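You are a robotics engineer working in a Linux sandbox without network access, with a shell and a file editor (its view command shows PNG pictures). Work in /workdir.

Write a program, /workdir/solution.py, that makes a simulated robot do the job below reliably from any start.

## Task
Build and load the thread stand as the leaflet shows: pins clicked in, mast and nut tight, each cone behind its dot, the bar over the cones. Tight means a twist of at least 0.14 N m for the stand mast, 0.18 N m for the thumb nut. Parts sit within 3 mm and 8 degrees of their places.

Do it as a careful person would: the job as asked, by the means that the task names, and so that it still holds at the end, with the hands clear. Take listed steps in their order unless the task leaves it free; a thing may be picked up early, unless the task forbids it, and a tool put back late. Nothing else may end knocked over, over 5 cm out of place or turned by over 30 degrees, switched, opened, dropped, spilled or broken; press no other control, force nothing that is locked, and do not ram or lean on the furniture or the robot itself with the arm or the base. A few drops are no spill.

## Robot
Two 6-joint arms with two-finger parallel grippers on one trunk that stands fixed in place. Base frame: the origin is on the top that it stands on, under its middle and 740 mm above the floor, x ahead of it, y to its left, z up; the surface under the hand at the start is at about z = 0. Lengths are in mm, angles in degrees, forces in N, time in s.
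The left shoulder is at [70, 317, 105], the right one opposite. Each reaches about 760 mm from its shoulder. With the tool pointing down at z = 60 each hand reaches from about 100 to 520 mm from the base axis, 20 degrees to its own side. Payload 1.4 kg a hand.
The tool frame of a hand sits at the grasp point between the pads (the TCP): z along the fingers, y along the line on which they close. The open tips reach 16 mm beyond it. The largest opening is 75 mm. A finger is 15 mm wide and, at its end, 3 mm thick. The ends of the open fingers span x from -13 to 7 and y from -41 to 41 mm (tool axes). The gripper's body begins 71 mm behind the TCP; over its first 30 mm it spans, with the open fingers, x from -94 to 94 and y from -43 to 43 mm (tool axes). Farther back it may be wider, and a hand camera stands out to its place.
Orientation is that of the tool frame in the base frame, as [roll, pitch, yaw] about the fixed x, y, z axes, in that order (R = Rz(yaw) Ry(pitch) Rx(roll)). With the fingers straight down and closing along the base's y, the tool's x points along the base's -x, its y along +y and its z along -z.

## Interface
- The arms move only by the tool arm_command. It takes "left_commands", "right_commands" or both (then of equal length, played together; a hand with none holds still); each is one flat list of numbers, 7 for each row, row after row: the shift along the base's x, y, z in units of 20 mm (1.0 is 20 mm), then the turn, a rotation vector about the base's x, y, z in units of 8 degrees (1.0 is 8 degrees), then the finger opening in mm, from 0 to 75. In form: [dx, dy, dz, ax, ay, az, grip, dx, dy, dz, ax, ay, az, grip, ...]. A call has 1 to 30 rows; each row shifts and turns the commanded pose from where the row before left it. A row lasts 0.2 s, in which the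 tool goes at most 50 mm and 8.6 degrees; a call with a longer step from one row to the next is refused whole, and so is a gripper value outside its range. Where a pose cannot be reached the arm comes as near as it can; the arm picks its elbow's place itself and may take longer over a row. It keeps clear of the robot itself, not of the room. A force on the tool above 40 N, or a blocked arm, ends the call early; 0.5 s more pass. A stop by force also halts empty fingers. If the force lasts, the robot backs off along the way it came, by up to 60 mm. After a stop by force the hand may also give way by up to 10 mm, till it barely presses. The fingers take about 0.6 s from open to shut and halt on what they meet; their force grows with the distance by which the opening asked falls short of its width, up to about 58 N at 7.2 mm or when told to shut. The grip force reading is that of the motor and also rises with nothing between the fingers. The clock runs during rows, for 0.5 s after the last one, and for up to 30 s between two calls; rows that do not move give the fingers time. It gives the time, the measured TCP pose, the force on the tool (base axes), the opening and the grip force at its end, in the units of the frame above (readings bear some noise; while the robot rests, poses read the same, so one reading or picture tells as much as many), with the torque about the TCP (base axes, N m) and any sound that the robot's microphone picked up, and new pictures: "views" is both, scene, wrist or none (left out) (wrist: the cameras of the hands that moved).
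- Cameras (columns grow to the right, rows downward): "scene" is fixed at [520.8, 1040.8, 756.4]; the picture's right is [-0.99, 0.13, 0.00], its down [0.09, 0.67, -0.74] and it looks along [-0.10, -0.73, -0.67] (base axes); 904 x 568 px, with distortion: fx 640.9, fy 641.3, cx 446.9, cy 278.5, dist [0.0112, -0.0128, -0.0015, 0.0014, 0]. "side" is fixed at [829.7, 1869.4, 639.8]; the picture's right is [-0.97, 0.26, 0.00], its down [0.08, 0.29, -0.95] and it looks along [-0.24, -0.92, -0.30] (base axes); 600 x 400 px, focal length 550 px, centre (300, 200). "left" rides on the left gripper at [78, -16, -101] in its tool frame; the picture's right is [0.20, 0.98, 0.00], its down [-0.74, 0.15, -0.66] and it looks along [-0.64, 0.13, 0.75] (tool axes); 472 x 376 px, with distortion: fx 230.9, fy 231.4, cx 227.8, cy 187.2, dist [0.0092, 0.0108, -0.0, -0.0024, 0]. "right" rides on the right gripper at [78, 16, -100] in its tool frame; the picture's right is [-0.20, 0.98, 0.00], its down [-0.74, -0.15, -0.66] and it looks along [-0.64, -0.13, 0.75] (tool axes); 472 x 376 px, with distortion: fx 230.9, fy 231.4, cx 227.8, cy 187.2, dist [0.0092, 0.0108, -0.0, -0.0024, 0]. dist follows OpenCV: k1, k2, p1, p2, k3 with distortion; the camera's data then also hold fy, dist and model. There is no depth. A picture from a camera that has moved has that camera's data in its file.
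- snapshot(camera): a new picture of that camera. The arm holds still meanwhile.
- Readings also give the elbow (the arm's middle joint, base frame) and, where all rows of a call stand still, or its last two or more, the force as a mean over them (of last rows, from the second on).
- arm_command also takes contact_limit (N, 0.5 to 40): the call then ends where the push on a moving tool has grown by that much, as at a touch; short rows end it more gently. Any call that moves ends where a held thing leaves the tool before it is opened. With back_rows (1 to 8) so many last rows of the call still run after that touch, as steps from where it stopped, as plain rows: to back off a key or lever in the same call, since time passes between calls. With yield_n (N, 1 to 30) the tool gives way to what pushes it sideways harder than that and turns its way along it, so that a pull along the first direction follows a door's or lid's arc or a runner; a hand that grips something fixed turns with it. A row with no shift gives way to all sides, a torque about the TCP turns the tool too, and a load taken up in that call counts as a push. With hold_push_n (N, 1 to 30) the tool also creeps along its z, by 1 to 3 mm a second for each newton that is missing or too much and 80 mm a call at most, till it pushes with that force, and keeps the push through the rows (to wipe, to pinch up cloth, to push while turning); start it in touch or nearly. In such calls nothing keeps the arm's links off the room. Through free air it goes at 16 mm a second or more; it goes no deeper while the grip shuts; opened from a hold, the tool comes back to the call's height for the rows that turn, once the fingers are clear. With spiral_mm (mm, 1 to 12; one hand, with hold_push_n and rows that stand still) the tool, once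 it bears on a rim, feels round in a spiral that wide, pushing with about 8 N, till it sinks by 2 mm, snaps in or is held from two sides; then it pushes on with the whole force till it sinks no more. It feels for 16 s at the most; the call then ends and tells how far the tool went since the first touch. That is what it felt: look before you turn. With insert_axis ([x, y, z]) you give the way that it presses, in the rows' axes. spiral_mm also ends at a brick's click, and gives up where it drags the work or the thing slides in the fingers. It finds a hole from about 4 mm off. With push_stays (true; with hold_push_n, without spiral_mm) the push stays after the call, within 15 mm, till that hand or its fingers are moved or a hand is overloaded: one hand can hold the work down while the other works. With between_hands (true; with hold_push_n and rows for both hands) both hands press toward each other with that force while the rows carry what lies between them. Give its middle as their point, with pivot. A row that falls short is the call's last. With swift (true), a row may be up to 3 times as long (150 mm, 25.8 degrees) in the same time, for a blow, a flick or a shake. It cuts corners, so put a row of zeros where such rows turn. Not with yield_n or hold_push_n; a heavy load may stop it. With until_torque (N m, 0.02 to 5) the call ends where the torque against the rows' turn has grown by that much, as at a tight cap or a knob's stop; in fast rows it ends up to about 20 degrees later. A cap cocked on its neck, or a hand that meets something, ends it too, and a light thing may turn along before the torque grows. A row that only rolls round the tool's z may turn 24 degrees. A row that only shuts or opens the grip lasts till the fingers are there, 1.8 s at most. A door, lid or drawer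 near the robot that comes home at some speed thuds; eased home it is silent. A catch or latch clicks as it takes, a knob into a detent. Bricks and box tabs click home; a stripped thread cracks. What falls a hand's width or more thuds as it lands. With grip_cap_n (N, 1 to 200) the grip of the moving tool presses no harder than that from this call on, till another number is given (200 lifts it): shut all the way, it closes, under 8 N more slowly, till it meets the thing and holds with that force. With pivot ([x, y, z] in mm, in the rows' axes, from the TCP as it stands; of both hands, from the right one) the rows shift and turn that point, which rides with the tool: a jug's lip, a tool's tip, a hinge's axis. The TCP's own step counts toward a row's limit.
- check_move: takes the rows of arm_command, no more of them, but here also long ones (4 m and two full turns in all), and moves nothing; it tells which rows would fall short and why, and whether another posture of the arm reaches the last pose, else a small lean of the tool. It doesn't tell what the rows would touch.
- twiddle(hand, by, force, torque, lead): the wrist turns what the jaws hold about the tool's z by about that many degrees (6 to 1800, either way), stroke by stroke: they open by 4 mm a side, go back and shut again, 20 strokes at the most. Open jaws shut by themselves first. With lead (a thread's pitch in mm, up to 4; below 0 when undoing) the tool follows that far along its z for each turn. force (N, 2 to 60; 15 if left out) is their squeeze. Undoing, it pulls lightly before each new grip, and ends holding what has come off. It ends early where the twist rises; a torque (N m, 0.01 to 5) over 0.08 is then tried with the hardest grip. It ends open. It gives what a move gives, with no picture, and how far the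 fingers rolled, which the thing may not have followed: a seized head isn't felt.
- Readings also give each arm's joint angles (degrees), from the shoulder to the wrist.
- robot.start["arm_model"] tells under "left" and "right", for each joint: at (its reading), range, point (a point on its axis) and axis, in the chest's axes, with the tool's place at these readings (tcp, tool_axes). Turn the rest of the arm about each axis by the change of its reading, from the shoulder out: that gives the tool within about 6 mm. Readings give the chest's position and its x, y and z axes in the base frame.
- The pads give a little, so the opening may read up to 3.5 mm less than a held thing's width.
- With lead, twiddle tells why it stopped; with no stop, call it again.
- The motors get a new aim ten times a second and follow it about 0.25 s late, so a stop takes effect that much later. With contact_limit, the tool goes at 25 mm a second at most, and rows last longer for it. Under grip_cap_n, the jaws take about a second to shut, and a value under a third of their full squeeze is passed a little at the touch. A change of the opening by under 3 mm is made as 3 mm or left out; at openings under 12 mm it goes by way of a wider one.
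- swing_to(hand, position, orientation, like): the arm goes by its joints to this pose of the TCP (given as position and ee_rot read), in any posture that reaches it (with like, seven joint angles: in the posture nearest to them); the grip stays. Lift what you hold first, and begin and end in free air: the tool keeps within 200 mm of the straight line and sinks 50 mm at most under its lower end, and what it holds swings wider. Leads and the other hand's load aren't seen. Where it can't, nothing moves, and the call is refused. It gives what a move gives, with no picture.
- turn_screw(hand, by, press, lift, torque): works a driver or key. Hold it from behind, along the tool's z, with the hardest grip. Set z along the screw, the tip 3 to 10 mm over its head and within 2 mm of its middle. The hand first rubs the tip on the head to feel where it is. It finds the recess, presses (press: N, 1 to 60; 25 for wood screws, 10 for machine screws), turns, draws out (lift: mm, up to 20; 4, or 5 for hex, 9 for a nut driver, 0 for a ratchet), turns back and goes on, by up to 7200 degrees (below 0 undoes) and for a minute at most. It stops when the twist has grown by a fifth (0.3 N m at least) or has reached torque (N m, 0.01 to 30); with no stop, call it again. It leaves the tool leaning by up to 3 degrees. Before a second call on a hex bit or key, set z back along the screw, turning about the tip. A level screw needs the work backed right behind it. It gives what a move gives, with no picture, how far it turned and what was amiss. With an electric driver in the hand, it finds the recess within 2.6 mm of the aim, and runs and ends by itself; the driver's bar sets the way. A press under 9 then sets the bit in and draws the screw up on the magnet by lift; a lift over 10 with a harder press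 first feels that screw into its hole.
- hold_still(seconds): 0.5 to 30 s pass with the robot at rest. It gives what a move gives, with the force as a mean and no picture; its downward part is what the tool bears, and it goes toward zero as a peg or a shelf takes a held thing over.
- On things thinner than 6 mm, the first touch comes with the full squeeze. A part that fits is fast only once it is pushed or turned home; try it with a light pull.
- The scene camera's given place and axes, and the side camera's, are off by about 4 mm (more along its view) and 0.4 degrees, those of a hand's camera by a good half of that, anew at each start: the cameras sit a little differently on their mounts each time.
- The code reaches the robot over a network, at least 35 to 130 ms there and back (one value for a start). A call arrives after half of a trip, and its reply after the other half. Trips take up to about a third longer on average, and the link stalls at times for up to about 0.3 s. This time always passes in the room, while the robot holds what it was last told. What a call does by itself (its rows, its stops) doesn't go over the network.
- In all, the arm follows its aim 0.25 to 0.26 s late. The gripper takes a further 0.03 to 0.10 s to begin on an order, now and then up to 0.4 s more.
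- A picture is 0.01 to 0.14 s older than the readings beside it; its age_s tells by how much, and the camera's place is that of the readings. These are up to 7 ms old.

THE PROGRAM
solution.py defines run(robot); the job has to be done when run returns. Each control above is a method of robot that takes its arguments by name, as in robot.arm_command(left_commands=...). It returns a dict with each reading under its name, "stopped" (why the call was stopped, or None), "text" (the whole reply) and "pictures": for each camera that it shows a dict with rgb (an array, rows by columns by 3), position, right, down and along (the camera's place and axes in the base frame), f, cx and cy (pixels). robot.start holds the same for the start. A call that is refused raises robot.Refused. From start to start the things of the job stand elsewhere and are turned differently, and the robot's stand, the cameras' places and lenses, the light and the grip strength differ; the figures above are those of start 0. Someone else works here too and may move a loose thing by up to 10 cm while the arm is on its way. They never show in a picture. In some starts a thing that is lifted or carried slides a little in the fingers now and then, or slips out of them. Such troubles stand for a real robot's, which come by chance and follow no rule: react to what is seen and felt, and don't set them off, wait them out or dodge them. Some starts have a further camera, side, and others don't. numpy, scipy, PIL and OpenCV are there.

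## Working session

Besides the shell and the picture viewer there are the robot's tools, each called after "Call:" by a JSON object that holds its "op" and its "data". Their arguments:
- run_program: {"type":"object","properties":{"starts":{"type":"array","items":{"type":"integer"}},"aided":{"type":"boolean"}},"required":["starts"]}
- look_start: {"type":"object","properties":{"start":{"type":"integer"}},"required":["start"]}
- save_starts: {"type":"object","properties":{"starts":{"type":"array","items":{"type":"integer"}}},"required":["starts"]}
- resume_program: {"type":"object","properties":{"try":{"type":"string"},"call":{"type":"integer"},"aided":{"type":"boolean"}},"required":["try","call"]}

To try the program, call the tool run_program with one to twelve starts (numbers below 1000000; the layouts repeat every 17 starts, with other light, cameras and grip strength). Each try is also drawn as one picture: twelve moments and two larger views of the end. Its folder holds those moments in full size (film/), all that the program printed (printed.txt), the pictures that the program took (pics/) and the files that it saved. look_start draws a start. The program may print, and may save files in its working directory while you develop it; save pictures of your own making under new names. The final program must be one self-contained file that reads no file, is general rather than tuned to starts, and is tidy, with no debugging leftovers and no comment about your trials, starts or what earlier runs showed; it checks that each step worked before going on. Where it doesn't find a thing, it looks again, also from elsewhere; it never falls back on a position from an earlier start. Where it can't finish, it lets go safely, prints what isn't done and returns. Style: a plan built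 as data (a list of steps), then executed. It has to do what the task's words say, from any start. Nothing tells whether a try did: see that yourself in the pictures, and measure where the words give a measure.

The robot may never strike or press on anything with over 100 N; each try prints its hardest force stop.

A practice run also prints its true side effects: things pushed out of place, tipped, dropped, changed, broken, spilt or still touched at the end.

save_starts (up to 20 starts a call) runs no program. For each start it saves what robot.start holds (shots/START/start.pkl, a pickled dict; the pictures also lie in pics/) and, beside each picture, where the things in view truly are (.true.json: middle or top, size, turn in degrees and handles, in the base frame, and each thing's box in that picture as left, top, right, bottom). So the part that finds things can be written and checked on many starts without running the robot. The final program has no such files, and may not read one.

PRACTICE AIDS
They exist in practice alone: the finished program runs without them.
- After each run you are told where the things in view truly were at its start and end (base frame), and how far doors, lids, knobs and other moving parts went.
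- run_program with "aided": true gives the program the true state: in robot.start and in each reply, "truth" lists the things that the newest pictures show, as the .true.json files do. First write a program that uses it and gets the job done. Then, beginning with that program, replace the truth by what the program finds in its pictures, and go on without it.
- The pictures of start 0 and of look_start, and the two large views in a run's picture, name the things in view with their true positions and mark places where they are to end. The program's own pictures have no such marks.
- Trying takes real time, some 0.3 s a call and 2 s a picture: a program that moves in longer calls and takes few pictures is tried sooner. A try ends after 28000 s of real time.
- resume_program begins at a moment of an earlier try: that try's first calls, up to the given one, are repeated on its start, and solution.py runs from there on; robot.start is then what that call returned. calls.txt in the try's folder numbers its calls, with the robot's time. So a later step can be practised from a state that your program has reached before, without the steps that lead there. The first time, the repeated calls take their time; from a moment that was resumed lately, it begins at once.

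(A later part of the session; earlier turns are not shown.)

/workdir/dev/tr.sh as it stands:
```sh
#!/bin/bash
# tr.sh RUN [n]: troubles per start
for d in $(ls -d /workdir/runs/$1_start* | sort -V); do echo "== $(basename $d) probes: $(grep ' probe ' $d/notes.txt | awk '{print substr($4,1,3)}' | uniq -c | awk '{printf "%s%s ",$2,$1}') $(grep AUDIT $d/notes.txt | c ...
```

Call:
{"op": "run_program", "data": {"starts": [66,76,43,86,87,88,89,90,91,92,95,96]}}

```text
start 66: the program ran to its end; ended at 1156 s after 759 calls; force stops 0; side effects: none; picture: runs/033_start66/film.png
truly, at the start (base frame, mm): cone holder middle [150.0, 243.0, 20.0], turned -81.0 degrees; overlock cone middle [447.0, -361.0, 54.0], turned -78.0 degrees; cone holder middle [166.0, -31.0, 20.0], turned 171.0 degrees; overlock cone middle [340.0, -352.0, 54.0], turned -113.0 degrees; cone holder middle [394.0, 182.0, 20.0], turned -151.0 degrees; overlock cone middle [457.0, -474.0, 54.0], turned -89.0 degrees; cone holder middle [507.0, 165.0, 20.0], turned 39.0 degrees; overlock cone middle [345.0, -461.0, 54.0], turned -75.0 degrees; guide bar middle [211.0, -270.0, 5.0], turned -87.0 degrees; pin cushion middle [161.0, 96.0, 17.0], turned 9.0 degrees; spool pin middle [280.0, 154.0, 51.0], turned -82.0 degrees; spool pin middle [286.0, 106.0, 51.0], turned -82.0 degrees; spool pin middle [293.0, 59.0, 51.0], turned -82.0 degrees; spool pin middle [299.0, 11.0, 51.0], turned -82.0 degrees; stand mast middle [307.0, -44.0, 103.0], turned -82.0 degrees; thumb nut middle [267.0, -218.0, 9.0], turned -114.0 degrees
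truly, at the end (base frame, mm): cone holder middle [437.0, -235.0, 50.0], turned 129.0 degrees; overlock cone middle [439.0, 35.0, 88.0], turned -28.0 degrees; cone holder middle [439.0, -42.0, 50.0], turned 170.0 degrees; overlock cone middle [438.0, -42.0, 88.0], turned -83.0 degrees; cone holder middle [438.0, -158.0, 50.0], turned -128.0 degrees; overlock cone middle [438.0, -157.0, 88.0], turned 11.0 degrees; overlock cone middle [437.0, -235.0, 88.0], turned -34.0 degrees; guide bar middle [438.0, -100.0, 200.0], turned -91.0 degrees; pin cushion middle [384.0, -99.0, 33.0], turned -62.0 degrees; spool pin middle [438.0, 35.0, 57.0], turned -103.0 degrees; spool pin middle [438.0, -42.0, 57.0], turned -80.0 degrees; spool pin middle [438.0, -235.0, 57.0], turned -131.0 degrees; spool pin middle [438.0, -158.0, 57.0], turned -160.0 degrees; stand mast middle [438.0, -100.0, 123.0], turned -100.0 degrees; thumb nut middle [438.0, -100.0, 214.0], turned 166.0 degrees; pin block middle [292.0, 54.0, 13.0], turned -82.0 degrees
The thread stand is built and loaded.

start 76: the program ran to its end; ended at 1365 s after 905 calls; force stops 0; side effects: none; picture: runs/033_start76/film.png
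truly, at the start (base frame, mm): cone holder middle [274.0, 147.0, 20.0], turned 1.0 degrees; overlock cone middle [452.0, -244.0, 54.0], turned -85.0 degrees; cone holder middle [413.0, 436.0, 20.0], turned -77.0 degrees; overlock cone middle [345.0, -233.0, 54.0], turned -91.0 degrees; cone holder middle [591.0, 161.0, 20.0], turned -176.0 degrees; overlock cone middle [480.0, -376.0, 54.0], turned -92.0 degrees; cone holder middle [334.0, 328.0, 20.0], turned -54.0 degrees; overlock cone middle [347.0, -360.0, 54.0], turned -67.0 degrees; guide bar middle [252.0, -241.0, 5.0], turned 92.0 degrees; pin cushion middle [440.0, 278.0, 17.0], turned 134.0 degrees; spool pin middle [187.0, 140.0, 51.0], turned -100.0 degrees; spool pin middle [179.0, 93.0, 51.0], turned -100.0 degrees; spool pin middle [171.0, 46.0, 51.0], turned -100.0 degrees; spool pin middle [163.0, -2.0, 51.0], turned -100.0 degrees; stand mast middle [153.0, -57.0, 103.0], turned -100.0 degrees; thumb nut middle [304.0, -27.0, 9.0], turned -80.0 degrees
truly, at the end (base frame, mm): cone holder middle [438.0, -57.0, 50.0], turned 11.0 degrees; overlock cone middle [439.0, 136.0, 88.0], turned -45.0 degrees; cone holder middle [438.0, 58.0, 50.0], turned -169.0 degrees; overlock cone middle [438.0, 59.0, 88.0], turned -71.0 degrees; cone holder middle [437.0, -135.0, 50.0], turned -177.0 degrees; overlock cone middle [438.0, -57.0, 88.0], turned -13.0 degrees; cone holder middle [438.0, 135.0, 50.0], turned -85.0 degrees; overlock cone middle [437.0, -136.0, 88.0], turned -37.0 degrees; guide bar middle [438.0, 0.0, 200.0], turned 89.0 degrees; pin cushion middle [383.0, 0.0, 33.0], turned 123.0 degrees; spool pin middle [438.0, -135.0, 57.0], turned -154.0 degrees; spool pin middle [438.0,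 -58.0, 57.0], turned -90.0 degrees; spool pin middle [438.0, 58.0, 57.0], turned -109.0 degrees; spool pin middle [438.0, 135.0, 57.0], turned -49.0 degrees; stand mast middle [438.0, 0.0, 123.0], turned -60.0 degrees; thumb nut middle [438.0, 0.0, 214.0], turned -93.0 degrees
The thread stand is built and loaded.

start 43: the program ran to its end; ended at 1098 s after 732 calls; force stops 0; side effects: none; picture: runs/033_start43/film.png
truly, at the start (base frame, mm): cone holder middle [170.0, -14.0, 20.0], turned 32.0 degrees; overlock cone middle [440.0, -399.0, 54.0], turned -106.0 degrees; cone holder middle [503.0, 288.0, 20.0], turned 1.0 degrees; overlock cone middle [346.0, -378.0, 54.0], turned 100.0 degrees; cone holder middle [547.0, 112.0, 20.0], turned 16.0 degrees; overlock cone middle [537.0, -492.0, 54.0], turned -104.0 degrees; cone holder middle [453.0, 207.0, 20.0], turned -122.0 degrees; overlock cone middle [352.0, -527.0, 54.0], turned -128.0 degrees; guide bar middle [259.0, -350.0, 5.0], turned -89.0 degrees; pin cushion middle [378.0, 78.0, 17.0], turned -32.0 degrees; spool pin middle [268.0, 106.0, 51.0], turned -84.0 degrees; spool pin middle [274.0, 58.0, 51.0], turned -84.0 degrees; spool pin middle [279.0, 10.0, 51.0], turned -84.0 degrees; spool pin middle [285.0, -37.0, 51.0], turned -84.0 degrees; stand mast middle [291.0, -93.0, 103.0], turned -84.0 degrees; thumb nut middle [277.0, -159.0, 9.0], turned -115.0 degrees
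truly, at the end (base frame, mm): cone holder middle [437.0, -285.0, 50.0], turned -36.0 degrees; overlock cone middle [439.0, -15.0, 88.0], turned -55.0 degrees; cone holder middle [438.0, -15.0, 50.0], turned -38.0 degrees; overlock cone middle [438.0, -92.0, 88.0], turned 140.0 degrees; cone holder middle [438.0, -208.0, 50.0], turned 37.0 degrees; overlock cone middle [438.0, -208.0, 88.0], turned -44.0 degrees; cone holder middle [438.0, -92.0, 50.0], turned 179.0 degrees; overlock cone middle [437.0, -285.0, 88.0], turned -88.0 degrees; guide bar middle [439.0, -150.0, 200.0], turned 90.0 degrees; pin cushion middle [383.0, -150.0, 33.0], turned -62.0 degrees; spool pin middle [438.0, -285.0, 57.0], turned -140.0 degrees; spool pin middle [438.0, -92.0, 57.0], turned -99.0 degrees; spool pin middle [438.0, -208.0, 57.0], turned 169.0 degrees; spool pin middle [438.0, -15.0, 57.0], turned -69.0 degrees; stand mast middle [438.0, -150.0, 123.0], turned -100.0 degrees; thumb nut middle [438.0, -150.0, 214.0], turned -179.0 degrees
The thread stand is built and loaded.

start 86: the program ran to its end; ended at 1206 s after 783 calls; force stops 0; side effects: none; picture: runs/033_start86/film.png
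truly, at the start (base frame, mm): cone holder middle [459.0, 161.0, 20.0], turned -58.0 degrees; overlock cone middle [429.0, -355.0, 54.0], turned -110.0 degrees; cone holder middle [169.0, -30.0, 20.0], turned 58.0 degrees; overlock cone middle [328.0, -342.0, 54.0], turned -10.0 degrees; cone holder middle [642.0, 208.0, 20.0], turned 44.0 degrees; overlock cone middle [526.0, -469.0, 54.0], turned -69.0 degrees; cone holder middle [149.0, 177.0, 20.0], turned -143.0 degrees; overlock cone middle [329.0, -438.0, 54.0], turned -106.0 degrees; guide bar middle [187.0, -247.0, 5.0], turned -92.0 degrees; pin cushion middle [201.0, 67.0, 17.0], turned 5.0 degrees; spool pin middle [308.0, 161.0, 51.0], turned -98.0 degrees; spool pin middle [301.0, 113.0, 51.0], turned -98.0 degrees; spool pin middle [295.0, 66.0, 51.0], turned -98.0 degrees; spool pin middle [289.0, 18.0, 51.0], turned -98.0 degrees; stand mast middle [281.0, -37.0, 103.0], turned -98.0 degrees; thumb nut middle [282.0, -126.0, 9.0], turned -72.0 degrees
truly, at the end (base frame, mm): cone holder middle [439.0, 35.0, 50.0], turned -69.0 degrees; overlock cone middle [438.0, 34.0, 88.0], turned -59.0 degrees; cone holder middle [437.0, -235.0, 50.0], turned 11.0 degrees; overlock cone middle [438.0, -42.0, 88.0], turned 30.0 degrees; cone holder middle [437.0, -42.0, 50.0], turned -18.0 degrees; overlock cone middle [437.0, -159.0, 88.0], turned 103.0 degrees; cone holder middle [438.0, -158.0, 50.0], turned -178.0 degrees; overlock cone middle [438.0, -236.0, 88.0], turned -66.0 degrees; guide bar middle [438.0, -100.0, 200.0], turned 91.0 degrees; pin cushion middle [384.0, -101.0, 33.0], turned -55.0 degrees; spool pin middle [438.0, -42.0, 57.0], turned -100.0 degrees; spool pin middle [438.0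, -158.0, 57.0], turned 160.0 degrees; stand mast middle [438.0, -100.0, 123.0], turned -110.0 degrees; thumb nut middle [438.0, -100.0, 214.0], turned -121.0 degrees; pin block middle [294.0, 61.0, 13.0], turned -98.0 degrees
The thread stand is built and loaded.

start 87: the program ran to its end; ended at 1187 s after 755 calls; force stops 0; side effects: none; picture: runs/033_start87/film.png
truly, at the start (base frame, mm): cone holder middle [163.0, 63.0, 20.0], turned 41.0 degrees; overlock cone middle [443.0, -399.0, 54.0], turned -102.0 degrees; cone holder middle [376.0, 267.0, 20.0], turned -22.0 degrees; overlock cone middle [338.0, -405.0, 54.0], turned -117.0 degrees; cone holder middle [538.0, 300.0, 20.0], turned -117.0 degrees; overlock cone middle [470.0, -503.0, 54.0], turned -56.0 degrees; cone holder middle [472.0, 124.0, 20.0], turned -67.0 degrees; overlock cone middle [379.0, -496.0, 54.0], turned -75.0 degrees; guide bar middle [253.0, -398.0, 5.0], turned -99.0 degrees; pin cushion middle [194.0, 163.0, 17.0], turned 149.0 degrees; spool pin middle [313.0, 143.0, 51.0], turned -101.0 degrees; spool pin middle [304.0, 96.0, 51.0], turned -101.0 degrees; spool pin middle [295.0, 49.0, 51.0], turned -101.0 degrees; spool pin middle [287.0, 2.0, 51.0], turned -101.0 degrees; stand mast middle [276.0, -53.0, 103.0], turned -101.0 degrees; thumb nut middle [315.0, -142.0, 9.0], turned -124.0 degrees
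truly, at the end (base frame, mm): cone holder middle [438.0, -285.0, 50.0], turned -31.0 degrees; overlock cone middle [437.0, -15.0, 88.0], turned -55.0 degrees; cone holder middle [438.0, -92.0, 50.0], turned -81.0 degrees; overlock cone middle [437.0, -92.0, 88.0], turned -17.0 degrees; cone holder middle [438.0, -15.0, 50.0], turned -156.0 degrees; overlock cone middle [437.0, -210.0, 88.0], turned 24.0 degrees; cone holder middle [438.0, -208.0, 50.0], turned -37.0 degrees; overlock cone middle [437.0, -285.0, 88.0], turned -45.0 degrees; guide bar middle [438.0, -150.0, 200.0], turned 89.0 degrees; pin cushion middle [384.0, -150.0, 33.0], turned 89.0 degrees; spool pin middle [438.0, -15.0, 57.0], turned -113.0 degrees; spool pin middle [438.0, -285.0, 57.0], turned -160.0 degrees; spool pin middle [438.0, -92.0, 57.0], turned -100.0 degrees; spool pin middle [438.0, -208.0, 57.0], turned 164.0 degrees; stand mast middle [438.0, -150.0, 123.0], turned -130.0 degrees; thumb nut middle [438.0, -150.0, 214.0], turned -177.0 degrees
The thread stand is built and loaded.

start 88: the program ran to its end; ended at 1207 s after 777 calls; force stops 0; side effects: none; picture: runs/033_start88/film.png
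truly, at the start (base frame, mm): cone holder middle [305.0, 410.0, 20.0], turned 8.0 degrees; overlock cone middle [466.0, -304.0, 54.0], turned -100.0 degrees; cone holder middle [290.0, 301.0, 20.0], turned 11.0 degrees; overlock cone middle [357.0, -273.0, 54.0], turned -92.0 degrees; cone holder middle [477.0, 321.0, 20.0], turned -105.0 degrees; overlock cone middle [515.0, -409.0, 54.0], turned -90.0 degrees; cone holder middle [486.0, 204.0, 20.0], turned 158.0 degrees; overlock cone middle [403.0, -417.0, 54.0], turned 41.0 degrees; guide bar middle [231.0, -255.0, 5.0], turned -100.0 degrees; pin cushion middle [310.0, 201.0, 17.0], turned 125.0 degrees; spool pin middle [230.0, 197.0, 51.0], turned -93.0 degrees; spool pin middle [227.0, 150.0, 51.0], turned -93.0 degrees; spool pin middle [224.0, 102.0, 51.0], turned -93.0 degrees; spool pin middle [221.0, 54.0, 51.0], turned -93.0 degrees; stand mast middle [218.0, -2.0, 103.0], turned -93.0 degrees; stand base middle [420.0, -50.0, 21.0], turned -90.0 degrees
truly, at the end (base frame, mm): cone holder middle [438.0, -185.0, 50.0], turned -63.0 degrees; overlock cone middle [439.0, 85.0, 88.0], turned -50.0 degrees; cone holder middle [438.0, -108.0, 50.0], turned -49.0 degrees; overlock cone middle [438.0, 9.0, 88.0], turned -72.0 degrees; cone holder middle [438.0, 8.0, 50.0], turned -178.0 degrees; overlock cone middle [438.0, -109.0, 88.0], turned -10.0 degrees; cone holder middle [438.0, 85.0, 50.0], turned 140.0 degrees; overlock cone middle [438.0, -186.0, 88.0], turned 82.0 degrees; guide bar middle [437.0, -49.0, 200.0], turned -89.0 degrees; pin cushion middle [384.0, -50.0, 33.0], turned 58.0 degrees; spool pin middle [438.0, 85.0, 57.0], turned -103.0 degrees; spool pin middle [438.0, -185.0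, 57.0], turned -140.0 degrees; spool pin middle [438.0, -108.0, 57.0], turned 140.0 degrees; spool pin middle [438.0, 8.0, 57.0], turned -120.0 degrees; stand mast middle [438.0, -50.0, 123.0], turned -130.0 degrees; thumb nut middle [438.0, -50.0, 214.0], turned -162.0 degrees
The thread stand is built and loaded.

start 89: the program ran to its end; ended at 1131 s after 749 calls; force stops 0; side effects: none; picture: runs/033_start89/film.png
truly, at the start (base frame, mm): cone holder middle [141.0, -79.0, 20.0], turned 170.0 degrees; overlock cone middle [486.0, -364.0, 54.0], turned -94.0 degrees; cone holder middle [437.0, 373.0, 20.0], turned 42.0 degrees; overlock cone middle [359.0, -351.0, 54.0], turned -101.0 degrees; cone holder middle [619.0, 176.0, 20.0], turned 57.0 degrees; overlock cone middle [486.0, -487.0, 54.0], turned -73.0 degrees; cone holder middle [158.0, 258.0, 20.0], turned -123.0 degrees; overlock cone middle [393.0, -452.0, 54.0], turned -98.0 degrees; guide bar middle [250.0, -306.0, 5.0], turned -95.0 degrees; pin cushion middle [411.0, 188.0, 17.0], turned 138.0 degrees; spool pin middle [280.0, 212.0, 51.0], turned -85.0 degrees; spool pin middle [284.0, 164.0, 51.0], turned -85.0 degrees; spool pin middle [288.0, 116.0, 51.0], turned -85.0 degrees; spool pin middle [292.0, 69.0, 51.0], turned -85.0 degrees; stand mast middle [297.0, 13.0, 103.0], turned -85.0 degrees; thumb nut middle [316.0, -55.0, 9.0], turned -64.0 degrees
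truly, at the end (base frame, mm): cone holder middle [437.0, -235.0, 50.0], turned 111.0 degrees; overlock cone middle [437.0, 34.0, 88.0], turned -43.0 degrees; cone holder middle [438.0, 35.0, 50.0], turned 5.0 degrees; overlock cone middle [438.0, -42.0, 88.0], turned -10.0 degrees; cone holder middle [438.0, -42.0, 50.0], turned -12.0 degrees; overlock cone middle [438.0, -159.0, 88.0], turned 36.0 degrees; cone holder middle [437.0, -158.0, 50.0], turned 67.0 degrees; overlock cone middle [438.0, -235.0, 88.0], turned -68.0 degrees; guide bar middle [438.0, -100.0, 200.0], turned -89.0 degrees; pin cushion middle [383.0, -100.0, 33.0], turned 68.0 degrees; spool pin middle [438.0, 35.0, 57.0], turned -100.0 degrees; spool pin middle [438.0, -235.0, 57.0], turned -141.0 degrees; spool pin middle [438.0, -42.0, 57.0], turned -120.0 degrees; spool pin middle [438.0, -158.0, 57.0], turned 169.0 degrees; stand mast middle [438.0, -100.0, 123.0], turned -110.0 degrees; thumb nut middle [438.0, -100.0, 214.0], turned -120.0 degrees
The thread stand is built and loaded.

start 90: the program ran to its end; ended at 1170 s after 775 calls; force stops 0; side effects: none; picture: runs/033_start90/film.png
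truly, at the start (base frame, mm): cone holder middle [169.0, -78.0, 20.0], turned 17.0 degrees; overlock cone middle [569.0, -320.0, 54.0], turned -79.0 degrees; cone holder middle [218.0, 361.0, 20.0], turned 58.0 degrees; overlock cone middle [388.0, -347.0, 54.0], turned -101.0 degrees; cone holder middle [422.0, 201.0, 20.0], turned 60.0 degrees; overlock cone middle [460.0, -487.0, 54.0], turned -125.0 degrees; cone holder middle [371.0, 302.0, 20.0], turned 164.0 degrees; overlock cone middle [339.0, -455.0, 54.0], turned -106.0 degrees; guide bar middle [233.0, -324.0, 5.0], turned -85.0 degrees; pin cushion middle [206.0, 103.0, 17.0], turned -180.0 degrees; spool pin middle [295.0, 196.0, 51.0], turned -96.0 degrees; spool pin middle [290.0, 149.0, 51.0], turned -96.0 degrees; spool pin middle [285.0, 101.0, 51.0], turned -96.0 degrees; spool pin middle [279.0, 53.0, 51.0], turned -96.0 degrees; stand mast middle [273.0, -3.0, 103.0], turned -96.0 degrees; thumb nut middle [265.0, -98.0, 9.0], turned -80.0 degrees
truly, at the end (base frame, mm): cone holder middle [438.0, -235.0, 50.0], turned -44.0 degrees; overlock cone middle [439.0, 34.0, 88.0], turned -39.0 degrees; cone holder middle [439.0, 35.0, 50.0], turned -23.0 degrees; overlock cone middle [438.0, -42.0, 88.0], turned 2.0 degrees; cone holder middle [438.0, -159.0, 50.0], turned 60.0 degrees; overlock cone middle [438.0, -158.0, 88.0], turned -15.0 degrees; cone holder middle [438.0, -42.0, 50.0], turned 98.0 degrees; overlock cone middle [439.0, -235.0, 88.0], turned -66.0 degrees; guide bar middle [438.0, -100.0, 200.0], turned 90.0 degrees; pin cushion middle [384.0, -101.0, 33.0], turned 120.0 degrees; spool pin middle [438.0, 35.0, 57.0], turned -100.0 degrees; spool pin middle [438.0,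 -235.0, 57.0], turned -150.0 degrees; spool pin middle [438.0, -42.0, 57.0], turned -101.0 degrees; spool pin middle [438.0, -158.0, 57.0], turned 149.0 degrees; stand mast middle [438.0, -100.0, 123.0], turned -120.0 degrees; thumb nut middle [438.0, -100.0, 214.0], turned -152.0 degrees
The thread stand is built and loaded.

start 91: the program ran to its end; ended at 1265 s after 825 calls; force stops 0; side effects: none; picture: runs/033_start91/film.png
truly, at the start (base frame, mm): cone holder middle [419.0, 292.0, 20.0], turned -39.0 degrees; overlock cone middle [546.0, -251.0, 54.0], turned -72.0 degrees; cone holder middle [451.0, 402.0, 20.0], turned -113.0 degrees; overlock cone middle [344.0, -224.0, 54.0], turned -101.0 degrees; cone holder middle [518.0, 318.0, 20.0], turned 176.0 degrees; overlock cone middle [581.0, -357.0, 54.0], turned 34.0 degrees; cone holder middle [318.0, 442.0, 20.0], turned -102.0 degrees; overlock cone middle [396.0, -378.0, 54.0], turned 159.0 degrees; guide bar middle [257.0, -223.0, 5.0], turned -88.0 degrees; pin cushion middle [236.0, 309.0, 17.0], turned -133.0 degrees; spool pin middle [149.0, 165.0, 51.0], turned -80.0 degrees; spool pin middle [157.0, 118.0, 51.0], turned -80.0 degrees; spool pin middle [166.0, 71.0, 51.0], turned -80.0 degrees; spool pin middle [175.0, 23.0, 51.0], turned -80.0 degrees; stand mast middle [185.0, -32.0, 103.0], turned -80.0 degrees; thumb nut middle [315.0, -97.0, 9.0], turned 172.0 degrees
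truly, at the end (base frame, mm): cone holder middle [438.0, 58.0, 50.0], turned -95.0 degrees; overlock cone middle [438.0, 135.0, 88.0], turned -31.0 degrees; cone holder middle [438.0, -58.0, 50.0], turned -164.0 degrees; overlock cone middle [439.0, 58.0, 88.0], turned -91.0 degrees; cone holder middle [438.0, 135.0, 50.0], turned 161.0 degrees; overlock cone middle [437.0, -58.0, 88.0], turned 124.0 degrees; cone holder middle [439.0, -135.0, 50.0], turned 177.0 degrees; overlock cone middle [438.0, -135.0, 88.0], turned -171.0 degrees; guide bar middle [439.0, 0.0, 200.0], turned -90.0 degrees; pin cushion middle [385.0, -1.0, 33.0], turned 147.0 degrees; stand mast middle [438.0, 0.0, 123.0], turned -50.0 degrees; thumb nut middle [438.0, 0.0, 214.0], turned 121.0 degrees
The thread stand is built and loaded.

start 92: the program ran to its end; ended at 1225 s after 834 calls; force stops 0; side effects: none; picture: runs/033_start92/film.png
truly, at the start (base frame, mm): cone holder middle [347.0, 289.0, 20.0], turned 112.0 degrees; overlock cone middle [447.0, -348.0, 54.0], turned -77.0 degrees; cone holder middle [429.0, 132.0, 20.0], turned 24.0 degrees; overlock cone middle [328.0, -344.0, 54.0], turned -81.0 degrees; cone holder middle [550.0, 182.0, 20.0], turned 151.0 degrees; overlock cone middle [468.0, -442.0, 54.0], turned -108.0 degrees; cone holder middle [642.0, 287.0, 20.0], turned -127.0 degrees; overlock cone middle [375.0, -447.0, 54.0], turned -105.0 degrees; guide bar middle [197.0, -308.0, 5.0], turned -105.0 degrees; pin cushion middle [106.0, 153.0, 17.0], turned 120.0 degrees; spool pin middle [236.0, 199.0, 51.0], turned -82.0 degrees; spool pin middle [242.0, 152.0, 51.0], turned -82.0 degrees; spool pin middle [248.0, 104.0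, 51.0], turned -82.0 degrees; spool pin middle [255.0, 57.0, 51.0], turned -82.0 degrees; stand mast middle [262.0, 1.0, 103.0], turned -82.0 degrees; thumb nut middle [310.0, -193.0, 9.0], turned -94.0 degrees
truly, at the end (base frame, mm): cone holder middle [438.0, -158.0, 50.0], turned 62.0 degrees; overlock cone middle [437.0, 35.0, 88.0], turned -37.0 degrees; cone holder middle [437.0, -235.0, 50.0], turned -17.0 degrees; overlock cone middle [438.0, -42.0, 88.0], turned -21.0 degrees; cone holder middle [438.0, 35.0, 50.0], turned 121.0 degrees; overlock cone middle [438.0, -158.0, 88.0], turned -8.0 degrees; cone holder middle [438.0, -42.0, 50.0], turned 145.0 degrees; overlock cone middle [437.0, -235.0, 88.0], turned -75.0 degrees; guide bar middle [437.0, -100.0, 200.0], turned -90.0 degrees; pin cushion middle [383.0, -100.0, 33.0], turned 20.0 degrees; spool pin middle [438.0, -235.0, 57.0], turned -140.0 degrees; spool pin middle [438.0, -42.0, 57.0], turned -101.0 degrees; spool pin middle [438.0, -158.0, 57.0], turned 160.0 degrees; stand mast middle [438.0, -100.0, 123.0], turned 17.0 degrees; thumb nut middle [438.0, -100.0, 214.0], turned -150.0 degrees; pin block middle [249.0, 99.0, 13.0], turned -82.0 degrees
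The thread stand is built and loaded.

start 95: the program ran to its end; ended at 1147 s after 781 calls; force stops 0; side effects: none; picture: runs/033_start95/film.png
truly, at the start (base frame, mm): cone holder middle [164.0, 106.0, 20.0], turned 168.0 degrees; overlock cone middle [449.0, -395.0, 54.0], turned -135.0 degrees; cone holder middle [421.0, 93.0, 20.0], turned 31.0 degrees; overlock cone middle [358.0, -389.0, 54.0], turned -83.0 degrees; cone holder middle [176.0, -10.0, 20.0], turned 148.0 degrees; overlock cone middle [539.0, -473.0, 54.0], turned -87.0 degrees; cone holder middle [443.0, 279.0, 20.0], turned -125.0 degrees; overlock cone middle [346.0, -503.0, 54.0], turned -140.0 degrees; guide bar middle [169.0, -280.0, 5.0], turned -87.0 degrees; pin cushion middle [429.0, 171.0, 17.0], turned -87.0 degrees; spool pin middle [265.0, 100.0, 51.0], turned -90.0 degrees; spool pin middle [265.0, 52.0, 51.0], turned -90.0 degrees; spool pin middle [265.0, 4.0, 51.0], turned -90.0 degrees; spool pin middle [265.0, -44.0, 51.0], turned -90.0 degrees; stand mast middle [265.0, -100.0, 103.0], turned -90.0 degrees; thumb nut middle [254.0, -250.0, 9.0], turned -111.0 degrees
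truly, at the end (base frame, mm): cone holder middle [439.0, -92.0, 50.0], turned 147.0 degrees; overlock cone middle [437.0, -16.0, 88.0], turned -85.0 degrees; cone holder middle [438.0, -207.0, 50.0], turned 51.0 degrees; overlock cone middle [439.0, -92.0, 88.0], turned -32.0 degrees; cone holder middle [438.0, -285.0, 50.0], turned 86.0 degrees; overlock cone middle [438.0, -208.0, 88.0], turned -7.0 degrees; cone holder middle [438.0, -15.0, 50.0], turned -166.0 degrees; overlock cone middle [438.0, -285.0, 88.0], turned -110.0 degrees; guide bar middle [438.0, -151.0, 200.0], turned -90.0 degrees; pin cushion middle [385.0, -150.0, 33.0], turned -128.0 degrees; spool pin middle [438.0, -285.0, 57.0], turned -150.0 degrees; spool pin middle [438.0, -92.0, 57.0], turned -100.0 degrees; spool pin middle [438.0, -208.0, 57.0], turned 160.0 degrees; spool pin middle [438.0, -15.0, 57.0], turned -69.0 degrees; stand mast middle [438.0, -150.0, 123.0], turned -110.0 degrees; thumb nut middle [438.0, -150.0, 214.0], turned -89.0 degrees
The thread stand is built and loaded.

start 96: the program ran to its end; ended at 1127 s after 744 calls; force stops 0; side effects: none; picture: runs/033_start96/film.png
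truly, at the start (base frame, mm): cone holder middle [139.0, -9.0, 20.0], turned -107.0 degrees; overlock cone middle [459.0, -437.0, 54.0], turned -81.0 degrees; cone holder middle [415.0, 279.0, 20.0], turned -31.0 degrees; overlock cone middle [373.0, -445.0, 54.0], turned -91.0 degrees; cone holder middle [450.0, 74.0, 20.0], turned -97.0 degrees; overlock cone middle [577.0, -529.0, 54.0], turned -122.0 degrees; cone holder middle [171.0, 178.0, 20.0], turned -169.0 degrees; overlock cone middle [365.0, -528.0, 54.0], turned -58.0 degrees; guide bar middle [276.0, -410.0, 5.0], turned -95.0 degrees; pin cushion middle [430.0, 164.0, 17.0], turned -172.0 degrees; spool pin middle [272.0, 93.0, 51.0], turned -80.0 degrees; spool pin middle [280.0, 45.0, 51.0], turned -80.0 degrees; spool pin middle [289.0, -2.0, 51.0], turned -80.0 degrees; spool pin middle [297.0, -49.0, 51.0], turned -80.0 degrees; stand mast middle [307.0, -104.0, 103.0], turned -80.0 degrees; thumb nut middle [311.0, -179.0, 9.0], turned -120.0 degrees
truly, at the end (base frame, mm): cone holder middle [438.0, -258.0, 50.0], turned 135.0 degrees; overlock cone middle [437.0, -65.0, 88.0], turned -31.0 degrees; cone holder middle [438.0, -66.0, 50.0], turned -81.0 degrees; overlock cone middle [438.0, -141.0, 88.0], turned 20.0 degrees; cone holder middle [438.0, -335.0, 50.0], turned -145.0 degrees; overlock cone middle [438.0, -260.0, 88.0], turned -51.0 degrees; cone holder middle [438.0, -142.0, 50.0], turned 171.0 degrees; overlock cone middle [438.0, -335.0, 88.0], turned -18.0 degrees; guide bar middle [437.0, -200.0, 200.0], turned 91.0 degrees; pin cushion middle [385.0, -200.0, 33.0], turned 136.0 degrees; spool pin middle [438.0, -258.0, 57.0], turned 169.0 degrees; spool pin middle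 [438.0, -142.0, 57.0], turned -100.0 degrees; spool pin middle [438.0, -335.0, 57.0], turned -129.0 degrees; spool pin middle [438.0, -65.0, 57.0], turned -79.0 degrees; stand mast middle [438.0, -200.0, 123.0], turned -100.0 degrees; thumb nut middle [438.0, -200.0, 214.0], turned -166.0 degrees
The thread stand is built and loaded.
```

```bash
cd /workdir; dev/tr.sh 033 6 | grep -v -e SLID -e 'left the tool' | cut -c1-140; echo; grep -h 'draw out' runs/033_start*/notes.txt | awk '$5<=7' | head; for d in runs/033_start*; do echo -n "$(basename $d) "; awk '/ stroke /{a=b;b=$6} /MOUNTED (mast|nut)/{printf "%s %s %s; ",$4,a,b}' $d/notes.txt; echo -n " snaps $(grep -c snap $d/notes.txt) "; grep -h -o -e crack -e thud $d/notes.txt | tr '\n' ' '; echo; done; ls runs/033_start66/film
```

```text
== 033_start43 probes: mas1 pin4 hol4 con4 bar1 nut2 cus1  AUDIT 0.24
#263 t384 TROUBLE the holder is not where it was
== 033_start66 probes: mas1 pin4 hol4 con4 bar1 nut2 cus1  AUDIT -0.59
== 033_start76 probes: mas2 pin4 hol4 con4 bar2 nut15 cus1  AUDIT -1.98
== 033_start86 probes: mas1 pin4 hol4 con4 bar1 nut1 cus1  AUDIT 1.24
#17 t31 TROUBLE the mast has slipped out of the fingers
#419 t611 TROUBLE the red cone has slipped out of the fingers
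== 033_start87 probes: mas1 pin4 hol4 con4 bar1 nut2 cus1  AUDIT -0.66
#200 t333 TROUBLE the right arm cannot reach along its line
#446 t662 TROUBLE the right arm does not reach that far
== 033_start88 probes: mas2 pin4 hol4 con4 bar2 nut4 cus1  AUDIT 1.21
== 033_start89 probes: mas1 pin4 hol4 con4 bar1 nut2 cus1  AUDIT 0.62
== 033_start90 probes: mas1 pin4 hol4 con4 bar2 nut2 cus1  AUDIT -0.29
#350 t503 TROUBLE the green cone has slipped out of the fingers
== 033_start91 probes: mas1 pin4 hol4 con4 bar1 nut1 cus1  AUDIT 0.15
#208 t329 TROUBLE the pin did not click
#211 t332 ANEW pin 2.84 35 P[18.00 -58.00 16.00][0.00 0.00 0.00]
== 033_start92 probes: mas1 pin4 hol4 con4 bar1 nut4 cus1  AUDIT -0.47
#19 t34 TROUBLE the mast has slipped out of the fingers
== 033_start95 probes: mas1 pin4 hol4 con4 bar1 nut1 cus1  AUDIT -0.22
#735 t1081 TROUBLE the cushion is not where it was
== 033_start96 probes: mas1 pin4 hol4 con4 bar1 nut1 cus1  AUDIT 1.17
#300 t439 TROUBLE the holder is not where it was
#704 t1063 TROUBLE the cushion is not where it was

033_start43 mast 0.36 0.32; nut 0.69 0.54;  snaps 4 
033_start66 mast 0.31 0.34; nut 0.43 0.56;  snaps 4 
033_start76 mast 0.34 0.29; nut 0.37 0.54;  snaps 4 
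033_start86 mast 0.29 0.29; nut 0.67 0.63;  snaps 4 
033_start87 mast 0.26 0.33; nut 0.61 0.67;  snaps 4 
033_start88 mast 0.34 0.37; nut 0.84 0.83;  snaps 4 
033_start89 mast 0.34 0.28; nut 0.43 0.44;  snaps 4 
033_start90 mast 0.30 0.31; nut 0.35 0.41;  snaps 4 
033_start91 mast 0.41 0.31; nut 0.68 0.61;  snaps 4 
033_start92 mast 0.29 0.34; nut 0.36 0.44;  snaps 4 
033_start95 mast 0.25 0.34; nut 0.47 0.41;  snaps 4 
033_start96 mast 0.35 0.35; nut 0.27 0.35;  snaps 4 
00_0s.png
01_42s.png
02_122s.png
03_198s.png
04_291s.png
05_416s.png
06_543s.png
07_627s.png
08_731s.png
09_800s.png
10_1096s.png
11_1156s.png
```

View /workdir/runs/033_start76/film.png

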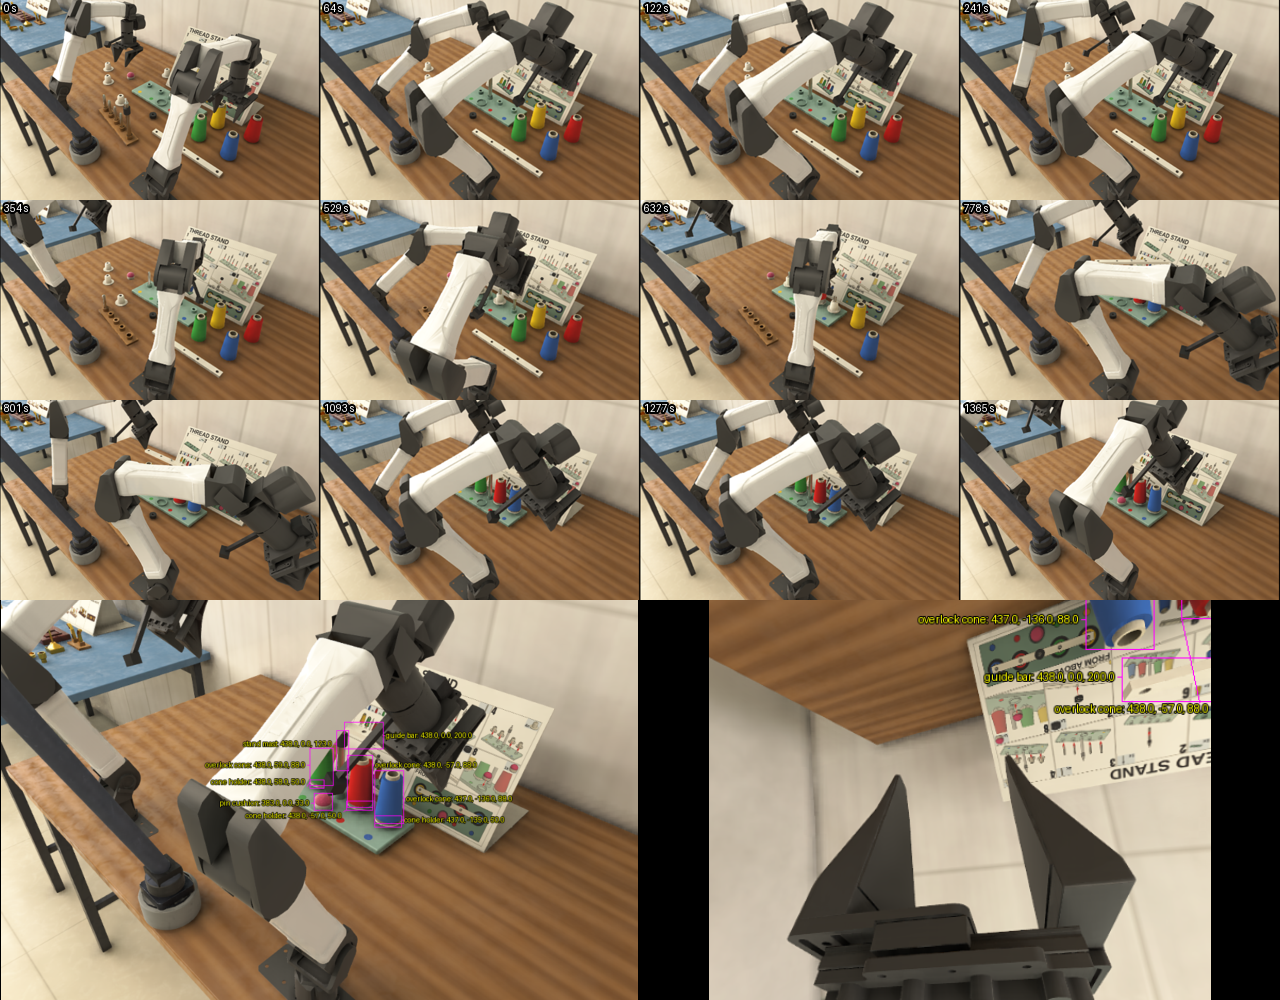

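```bash
cd /workdir; cat dev/build.py; python3 dev/build.py final; python3 dev/lint.py solution.py x; wc -l solution.py; grep -n -i -e 'DBG' -e 'note(' -e checkpoint -e 'open(' -e pickle -e 'print(' -e 'start [0-9]' -e 'truth' solution.py; python3 -m pyflakes solution.py 2>&1 | head; awk 'length>108 {print FNR": "length}' solution.py | tr '\n' ' '; sed -n 118,320p solution.py
```

```text
"""build.py [experiment.py [checkpoint file]] | final"""
import glob,sys,re
src=''.join(open(f).read() for f in sorted(glob.glob('/workdir/dev/src/*.py')))
log=open('/workdir/dev/log.py').read()
open('/workdir/dev/sol.py','w').write(src+log)
if sys.argv[1:]==['final']:
    open('/workdir/solution.py','w').write(''.join(l for l in src.splitlines(True) if not l.rstrip().endswith('# DBG')).rstrip()+'\n')
elif len(sys.argv)>1:
    state=''
    if len(sys.argv)>2: state=f"STATE_N={re.search(r'cp(\d+)',sys.argv[2])[1]}\nSTATE='{open(sys.argv[2]).read()}'\n"
    open('/workdir/solution.py','w').write(src+log+open(sys.argv[1]).read()+state)
unused: ['run']
long lines [752, 1041, 1048, 1050, 1095, 1286, 1414, 1415, 1430, 1651, 1811, 1814, 1888, 2013, 2250, 2324, 2336, 2449, 2612]
2616 solution.py
2608:            print(f"Giving up: {trouble}.")
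2612:            print("Not done: " + "; ".join(undone) if undone else "The thread stand is built and loaded.")
python3.13: No module named pyflakes
752: 111 1095: 109 1415: 109 1811: 109 2013: 109 2324: 109 

# ---------------------------------------------------------------- the robot's build

SIGN = {"left": 1.0, "right": -1.0}
JOINT_LOW = np.array([-148.0, -88, 14, -88, 2, -118])
JOINT_HIGH = np.array([173.0, 118, 175, 88, 178, 118])
UPPER_ARM, FOREARM, FOREARM_DROP, WRIST, HAND, HAND_OFFSET = 264.0, 245.0, 60.0, 74.0, 166.3, 44.0
OPEN, LINK_BALLS = 75.0, 14
STIFFNESS = np.array([80, 80, 80, 10, 10, 10]) * DEG  # of the joints, in N m per degree
FRICTION_LAG = np.array([0.3, 0.58, 0.6, 0.55, 0.42, 0.38])


def arm_base(side):
    return np.array([60.0, 300 * SIGN[side], 105.0])


def forward(side, q):
    """Tool poses, and a point on and the direction of each joint's axis, for rows of angles."""
    s = SIGN[side]
    q = np.atleast_2d(q)[:, :, None] * DEG
    out = np.cos(q[:, 0]) * [1, 0, 0] - s * np.sin(q[:, 0]) * [0, 1, 0]
    across = np.cross(UP, out)

    def leaning(angle):
        return np.sin(angle) * out + np.cos(angle) * UP

    base = np.broadcast_to(arm_base(side), out.shape)
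    shoulder = base + 20 * out
    elbow = shoulder + UPPER_ARM * leaning(q[:, 1])
    bend = q[:, 1] + q[:, 2]
    wrist = elbow + FOREARM * leaning(bend) - FOREARM_DROP * leaning(bend + np.pi / 2)
    link, side_axis = leaning(bend + q[:, 3]), leaning(bend + q[:, 3] + np.pi / 2)
    knuckle = wrist + WRIST * link
    z = np.sin(q[:, 4]) * link - s * np.cos(q[:, 4]) * across
    x = np.cos(q[:, 5]) * side_axis - s * np.sin(q[:, 5]) * np.cross(z, side_axis)
    T = np.zeros((len(q), 4, 4))
    T[:, :3] = np.stack([x, np.cross(z, x), z, knuckle + HAND * z + HAND_OFFSET * x], -1)
    T[:, 3, 3] = 1
    points = np.stack([base, shoulder, elbow, wrist, knuckle, knuckle], 1)
    axes = np.stack([-s * UP + 0 * out, across, across, across, -s * side_axis, -s * z], 1)
    return T, points, axes


def inverse(side, T):
    """Joint angles for tool poses, elbow up; NaN where the arm is too short."""
    s = SIGN[side]
    T = np.reshape(T, (-1, 4, 4))
    x, z = T[:, :3, 0], T[:, :3, 2]
    knuckle = T[:, :3, 3] - HAND_OFFSET * x - HAND * z - arm_base(side)
    out = unit(knuckle * [1, 1, 0])
    across = np.cross(UP, out)
    sideways = (z * across).sum(1)
    link = unit(z - sideways[:, None] * across)
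    wrist = knuckle - WRIST * link
    r, h = (wrist * out).sum(1) - 20, wrist[:, 2]
    lower = np.hypot(FOREARM, FOREARM_DROP)
    c = (r * r + h * h - UPPER_ARM ** 2 - lower ** 2) / (2 * UPPER_ARM * lower)
    bend = np.arccos(np.where(np.abs(c) <= 1, c, np.nan))
    q2 = np.arctan2(r, h) - np.arctan2(lower * np.sin(bend), UPPER_ARM + lower * c)
    q3 = bend + np.arctan2(FOREARM_DROP, FOREARM)
    q4 = wrap(np.arctan2((link * out).sum(1), link[:, 2]) - q2 - q3, 2 * np.pi)
    side_axis = np.cross(across, link)
    q6 = -s * np.arctan2((x * np.cross(z, side_axis)).sum(1), (x * side_axis).sum(1))
    q1 = -s * np.arctan2(out[:, 1], out[:, 0])
    return np.stack([q1, q2, q3, q4, np.arccos(np.clip(-s * sideways, -1, 1)), q6], 1) / DEG


def joint_margin(q):
    return np.nan_to_num(np.minimum(q - JOINT_LOW, JOINT_HIGH - q).min(-1), nan=-99.0)


def ball_chain(a, b, radius, count):
    return [(*p, radius) for p in np.linspace(a, b, count)]


def hand_balls(side, gap):
    """Balls (x, y, z, radius) that fill the hand, in its tool frame."""
    balls = []
    for z, far, thick in ((15, -8, 4), (9, -13, 4), (2, -19, 5), (-6, -26, 6.5), (-15, -34, 9),
                          (-27, -45, 14), (-41, -58, 20), (-58, -80, 25)):
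        r = thick / 2
        for y in (-gap / 2 - r, gap / 2 + r):
            balls += ball_chain((5 - r, y, z), (far + r, y, z), r, 2 + int((5 - far) / (thick + 7)))
    for y in (-34, -11, 11, 34):
        balls += ball_chain((-10, y, -84), (-78, y, -84), 16, 4)
    balls += ball_chain((-44, 0, -112), (-44, 0, -170), 34, 3)
    balls += ball_chain((0, 4, -140), (66, 14, -116), 10, 5) + [(86, 17, -109, 20)]
    return np.array(balls) * [1, -SIGN[side], 1, 1]


def link_balls(points, axes, side):
    """Balls that fill wrist, forearm, elbow and upper arm, for rows of postures."""
    _, shoulder, elbow, wrist, knuckle, _ = np.moveaxis(points, 1, 0)
    balls = [(knuckle - 52 * -SIGN[side] * axes[:, 4], 40), (knuckle, 36), (wrist, 42)]
    crest = elbow + FOREARM_DROP * unit(np.cross(wrist - elbow, axes[:, 2]))
    balls += [(wrist + t * (crest - wrist), 36) for t in (0.2, 0.4, 0.6, 0.8)]
    balls += [(crest, 48), (elbow, 56)]
    balls += [(elbow + t * (shoulder - elbow), 42) for t in (0.2, 0.4, 0.6, 0.8, 1)]
    return np.stack([np.c_[c, np.full(len(c), r)] for c, r in balls], 1)


def foot_balls(side):
    x, y, _ = arm_base(side)
    return np.array(ball_chain((x, y, 15), (x, y, 60), 44, 2))


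def guard_balls(side):
    """The room round an arm's base plate that the robot keeps its hands out of."""
    x, y, _ = arm_base(side)
    return np.array(ball_chain((x, y - 66, 29), (x, y + 66, 29), 64, 5))


def shoulder_balls(side):
    """Balls that an arm fills in any posture."""
    x, y, z = arm_base(side)
    return np.array(ball_chain((x, y, 15), (x, y, z + 90), 46, 5))


POLE_BALLS = np.array(ball_chain((0, 0, 15), (0, 0, 60), 52, 2)
                      + ball_chain((0, 0, 100), (-165, 0, 620), 32, 13))

# Edges of a finger that the hand's camera sees against the background, from end to end, with the
# finger to their right; y counts outward from its pad.
FINGER_EDGES = (((-16.0, 0.2, 5), (-45.9, 2.1, -28)), ((5.0, 7.0, -7), (5.1, 3.5, 13)),
                ((5.2, 22.1, -46), (5.2, 10.0, -17)))


def hand_outlines(side, gap):
    """Corner points of the convex pieces of the hand that block its own camera's view."""
    pieces = [[(x, y, z) for x, z in ((-45, -72), (-8, -72), (0, -112)) for y in (-47, 47)],
              [(4, y - gap / 2, z) for y in (-25, 36) for z in (-60, -68)]
              + [(-45, y - gap / 2, -68) for y in (-25, 36)]]
    for finger in (-1, 1):
        tip = [(5, 0, 18), (5, 3, 18), (-5, 0, 18), (-5, 3, 18)]
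        waist = [(5, 0, -11), (5, 7.5, -11), (-30, 1, -11), (-30, 7.5, -11)]
        root = [(5, 3, -65), (5, 25, -52), (5, 25, -65), (-75, 4, -60), (-58, 25, -60)]
        for piece in (tip + waist, waist + root):
            pieces.append([(x, finger * (gap / 2 + y), z) for x, y, z in piece])
    return [np.array(piece, float) * [1, -SIGN[side], 1] for piece in pieces]


# ---------------------------------------------------------------- the shapes of the things

# Weights of red, green and blue by which a thing of that tone stands out from what lies round it.
CONTRAST = {None: (0, 0, 0), "white": (0.35, 0.15, 0.5), "dark": (-0.6, -0.4, 0),
            "mint": (-1, 0.5, 0.5), "red": (0.8, -0.8, 0), "green": (-0.5, 1, -0.5),
            "blue": (-0.7, 0, 0.7), "yellow": (0.3, 0.4, -0.7), "pink": (0.5, -1, 0.5)}
THREAD_COLOURS = ("yellow", "green", "red", "blue")


class Shape:
    """Upright round bodies (x, y, [(radius, z), ...], tone), rims on level faces
    (x, y, z, radius, tone inside) and slabs (half x, half y, low z, high z, tone)."""

    def __init__(self, bodies=(), rims=(), slabs=()):
        self.bodies, self.rims, self.slabs = bodies, rims, slabs
        self.drums = np.array([(x, y, z0, z1, r0, r1) for x, y, profile, _ in bodies
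                               for (r0, z0), (r1, z1) in zip(profile, profile[1:]) if z1 > z0],
                              float).reshape(-1, 6)
        self.height = max([*self.drums[:, 3], *(slab[3] for slab in slabs)])
        self.radius = max([*(norm(self.drums[:, :2]) + self.drums[:, 4:].max(1)),
                           *(np.hypot(*slab[:2]) for slab in slabs)])
        ring = np.array([towards(a) for a in range(0, 360, 30)])
        self.hulls = [np.vstack([(x, y, z0) + r0 * ring, (x, y, z1) + r1 * ring])
                      for x, y, z0, z1, r0, r1 in self.drums]
        self.hulls += [np.array(list(itertools.product((-hx, hx), (-hy, hy), (low, high))))
                       for hx, hy, low, high, _ in slabs]

    def outline(self, eye, step):
        """Rows of (point, tangent, outward direction, contrast, is-contour) as seen from eye."""
        rows = []

        def add(points, tangent, outward, tone, contour):
            rows.append(np.hstack([np.broadcast_to(a, (len(points), np.shape(a)[-1])) for a in
                                   (points, tangent, outward, CONTRAST[tone], [contour])]))

        def circle(x, y, z, r):
            count = max(12, int(2 * np.pi * r / step))
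            a = np.arange(count) * 2 * np.pi / count
            radial = np.c_[np.cos(a), np.sin(a), 0 * a]
            return (x, y, z) + r * radial, np.cross(UP, radial), radial

        def line(a, b):
            count = max(1, int(norm(b - a) / step))
            return a + (np.arange(count)[:, None] + 0.5) / count * (b - a), unit(b - a)

        for x, y, profile, tone in self.bodies:
            corners = np.array([(0, profile[0][1]), *profile, (0, profile[-1][1])], float)
            faces = unit(np.diff(corners, axis=0)[:, ::-1] * [1, -1])
            for (r, z), below, above in zip(profile, faces, faces[1:]):
                if below[0] * above[1] - below[1] * above[0] <= 0:
                    continue
                points, tangent, radial = circle(x, y, z, r)
                front = [((eye - points) * (f[0] * radial + f[1] * UP)).sum(1) > 0
                         for f in (below, above)]
                middle = unit(below + above)
                k = front[0] != front[1]
                add(points[k], tangent[k], middle[0] * radial[k] + middle[1] * UP, tone, 1)
                if tone is None and below @ above < 0.5:
                    k = front[0] & front[1]
                    add(points[k], tangent[k], radial[k], None, 0)
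            for (r0, z0), (r1, z1) in zip(profile, profile[1:]):
```

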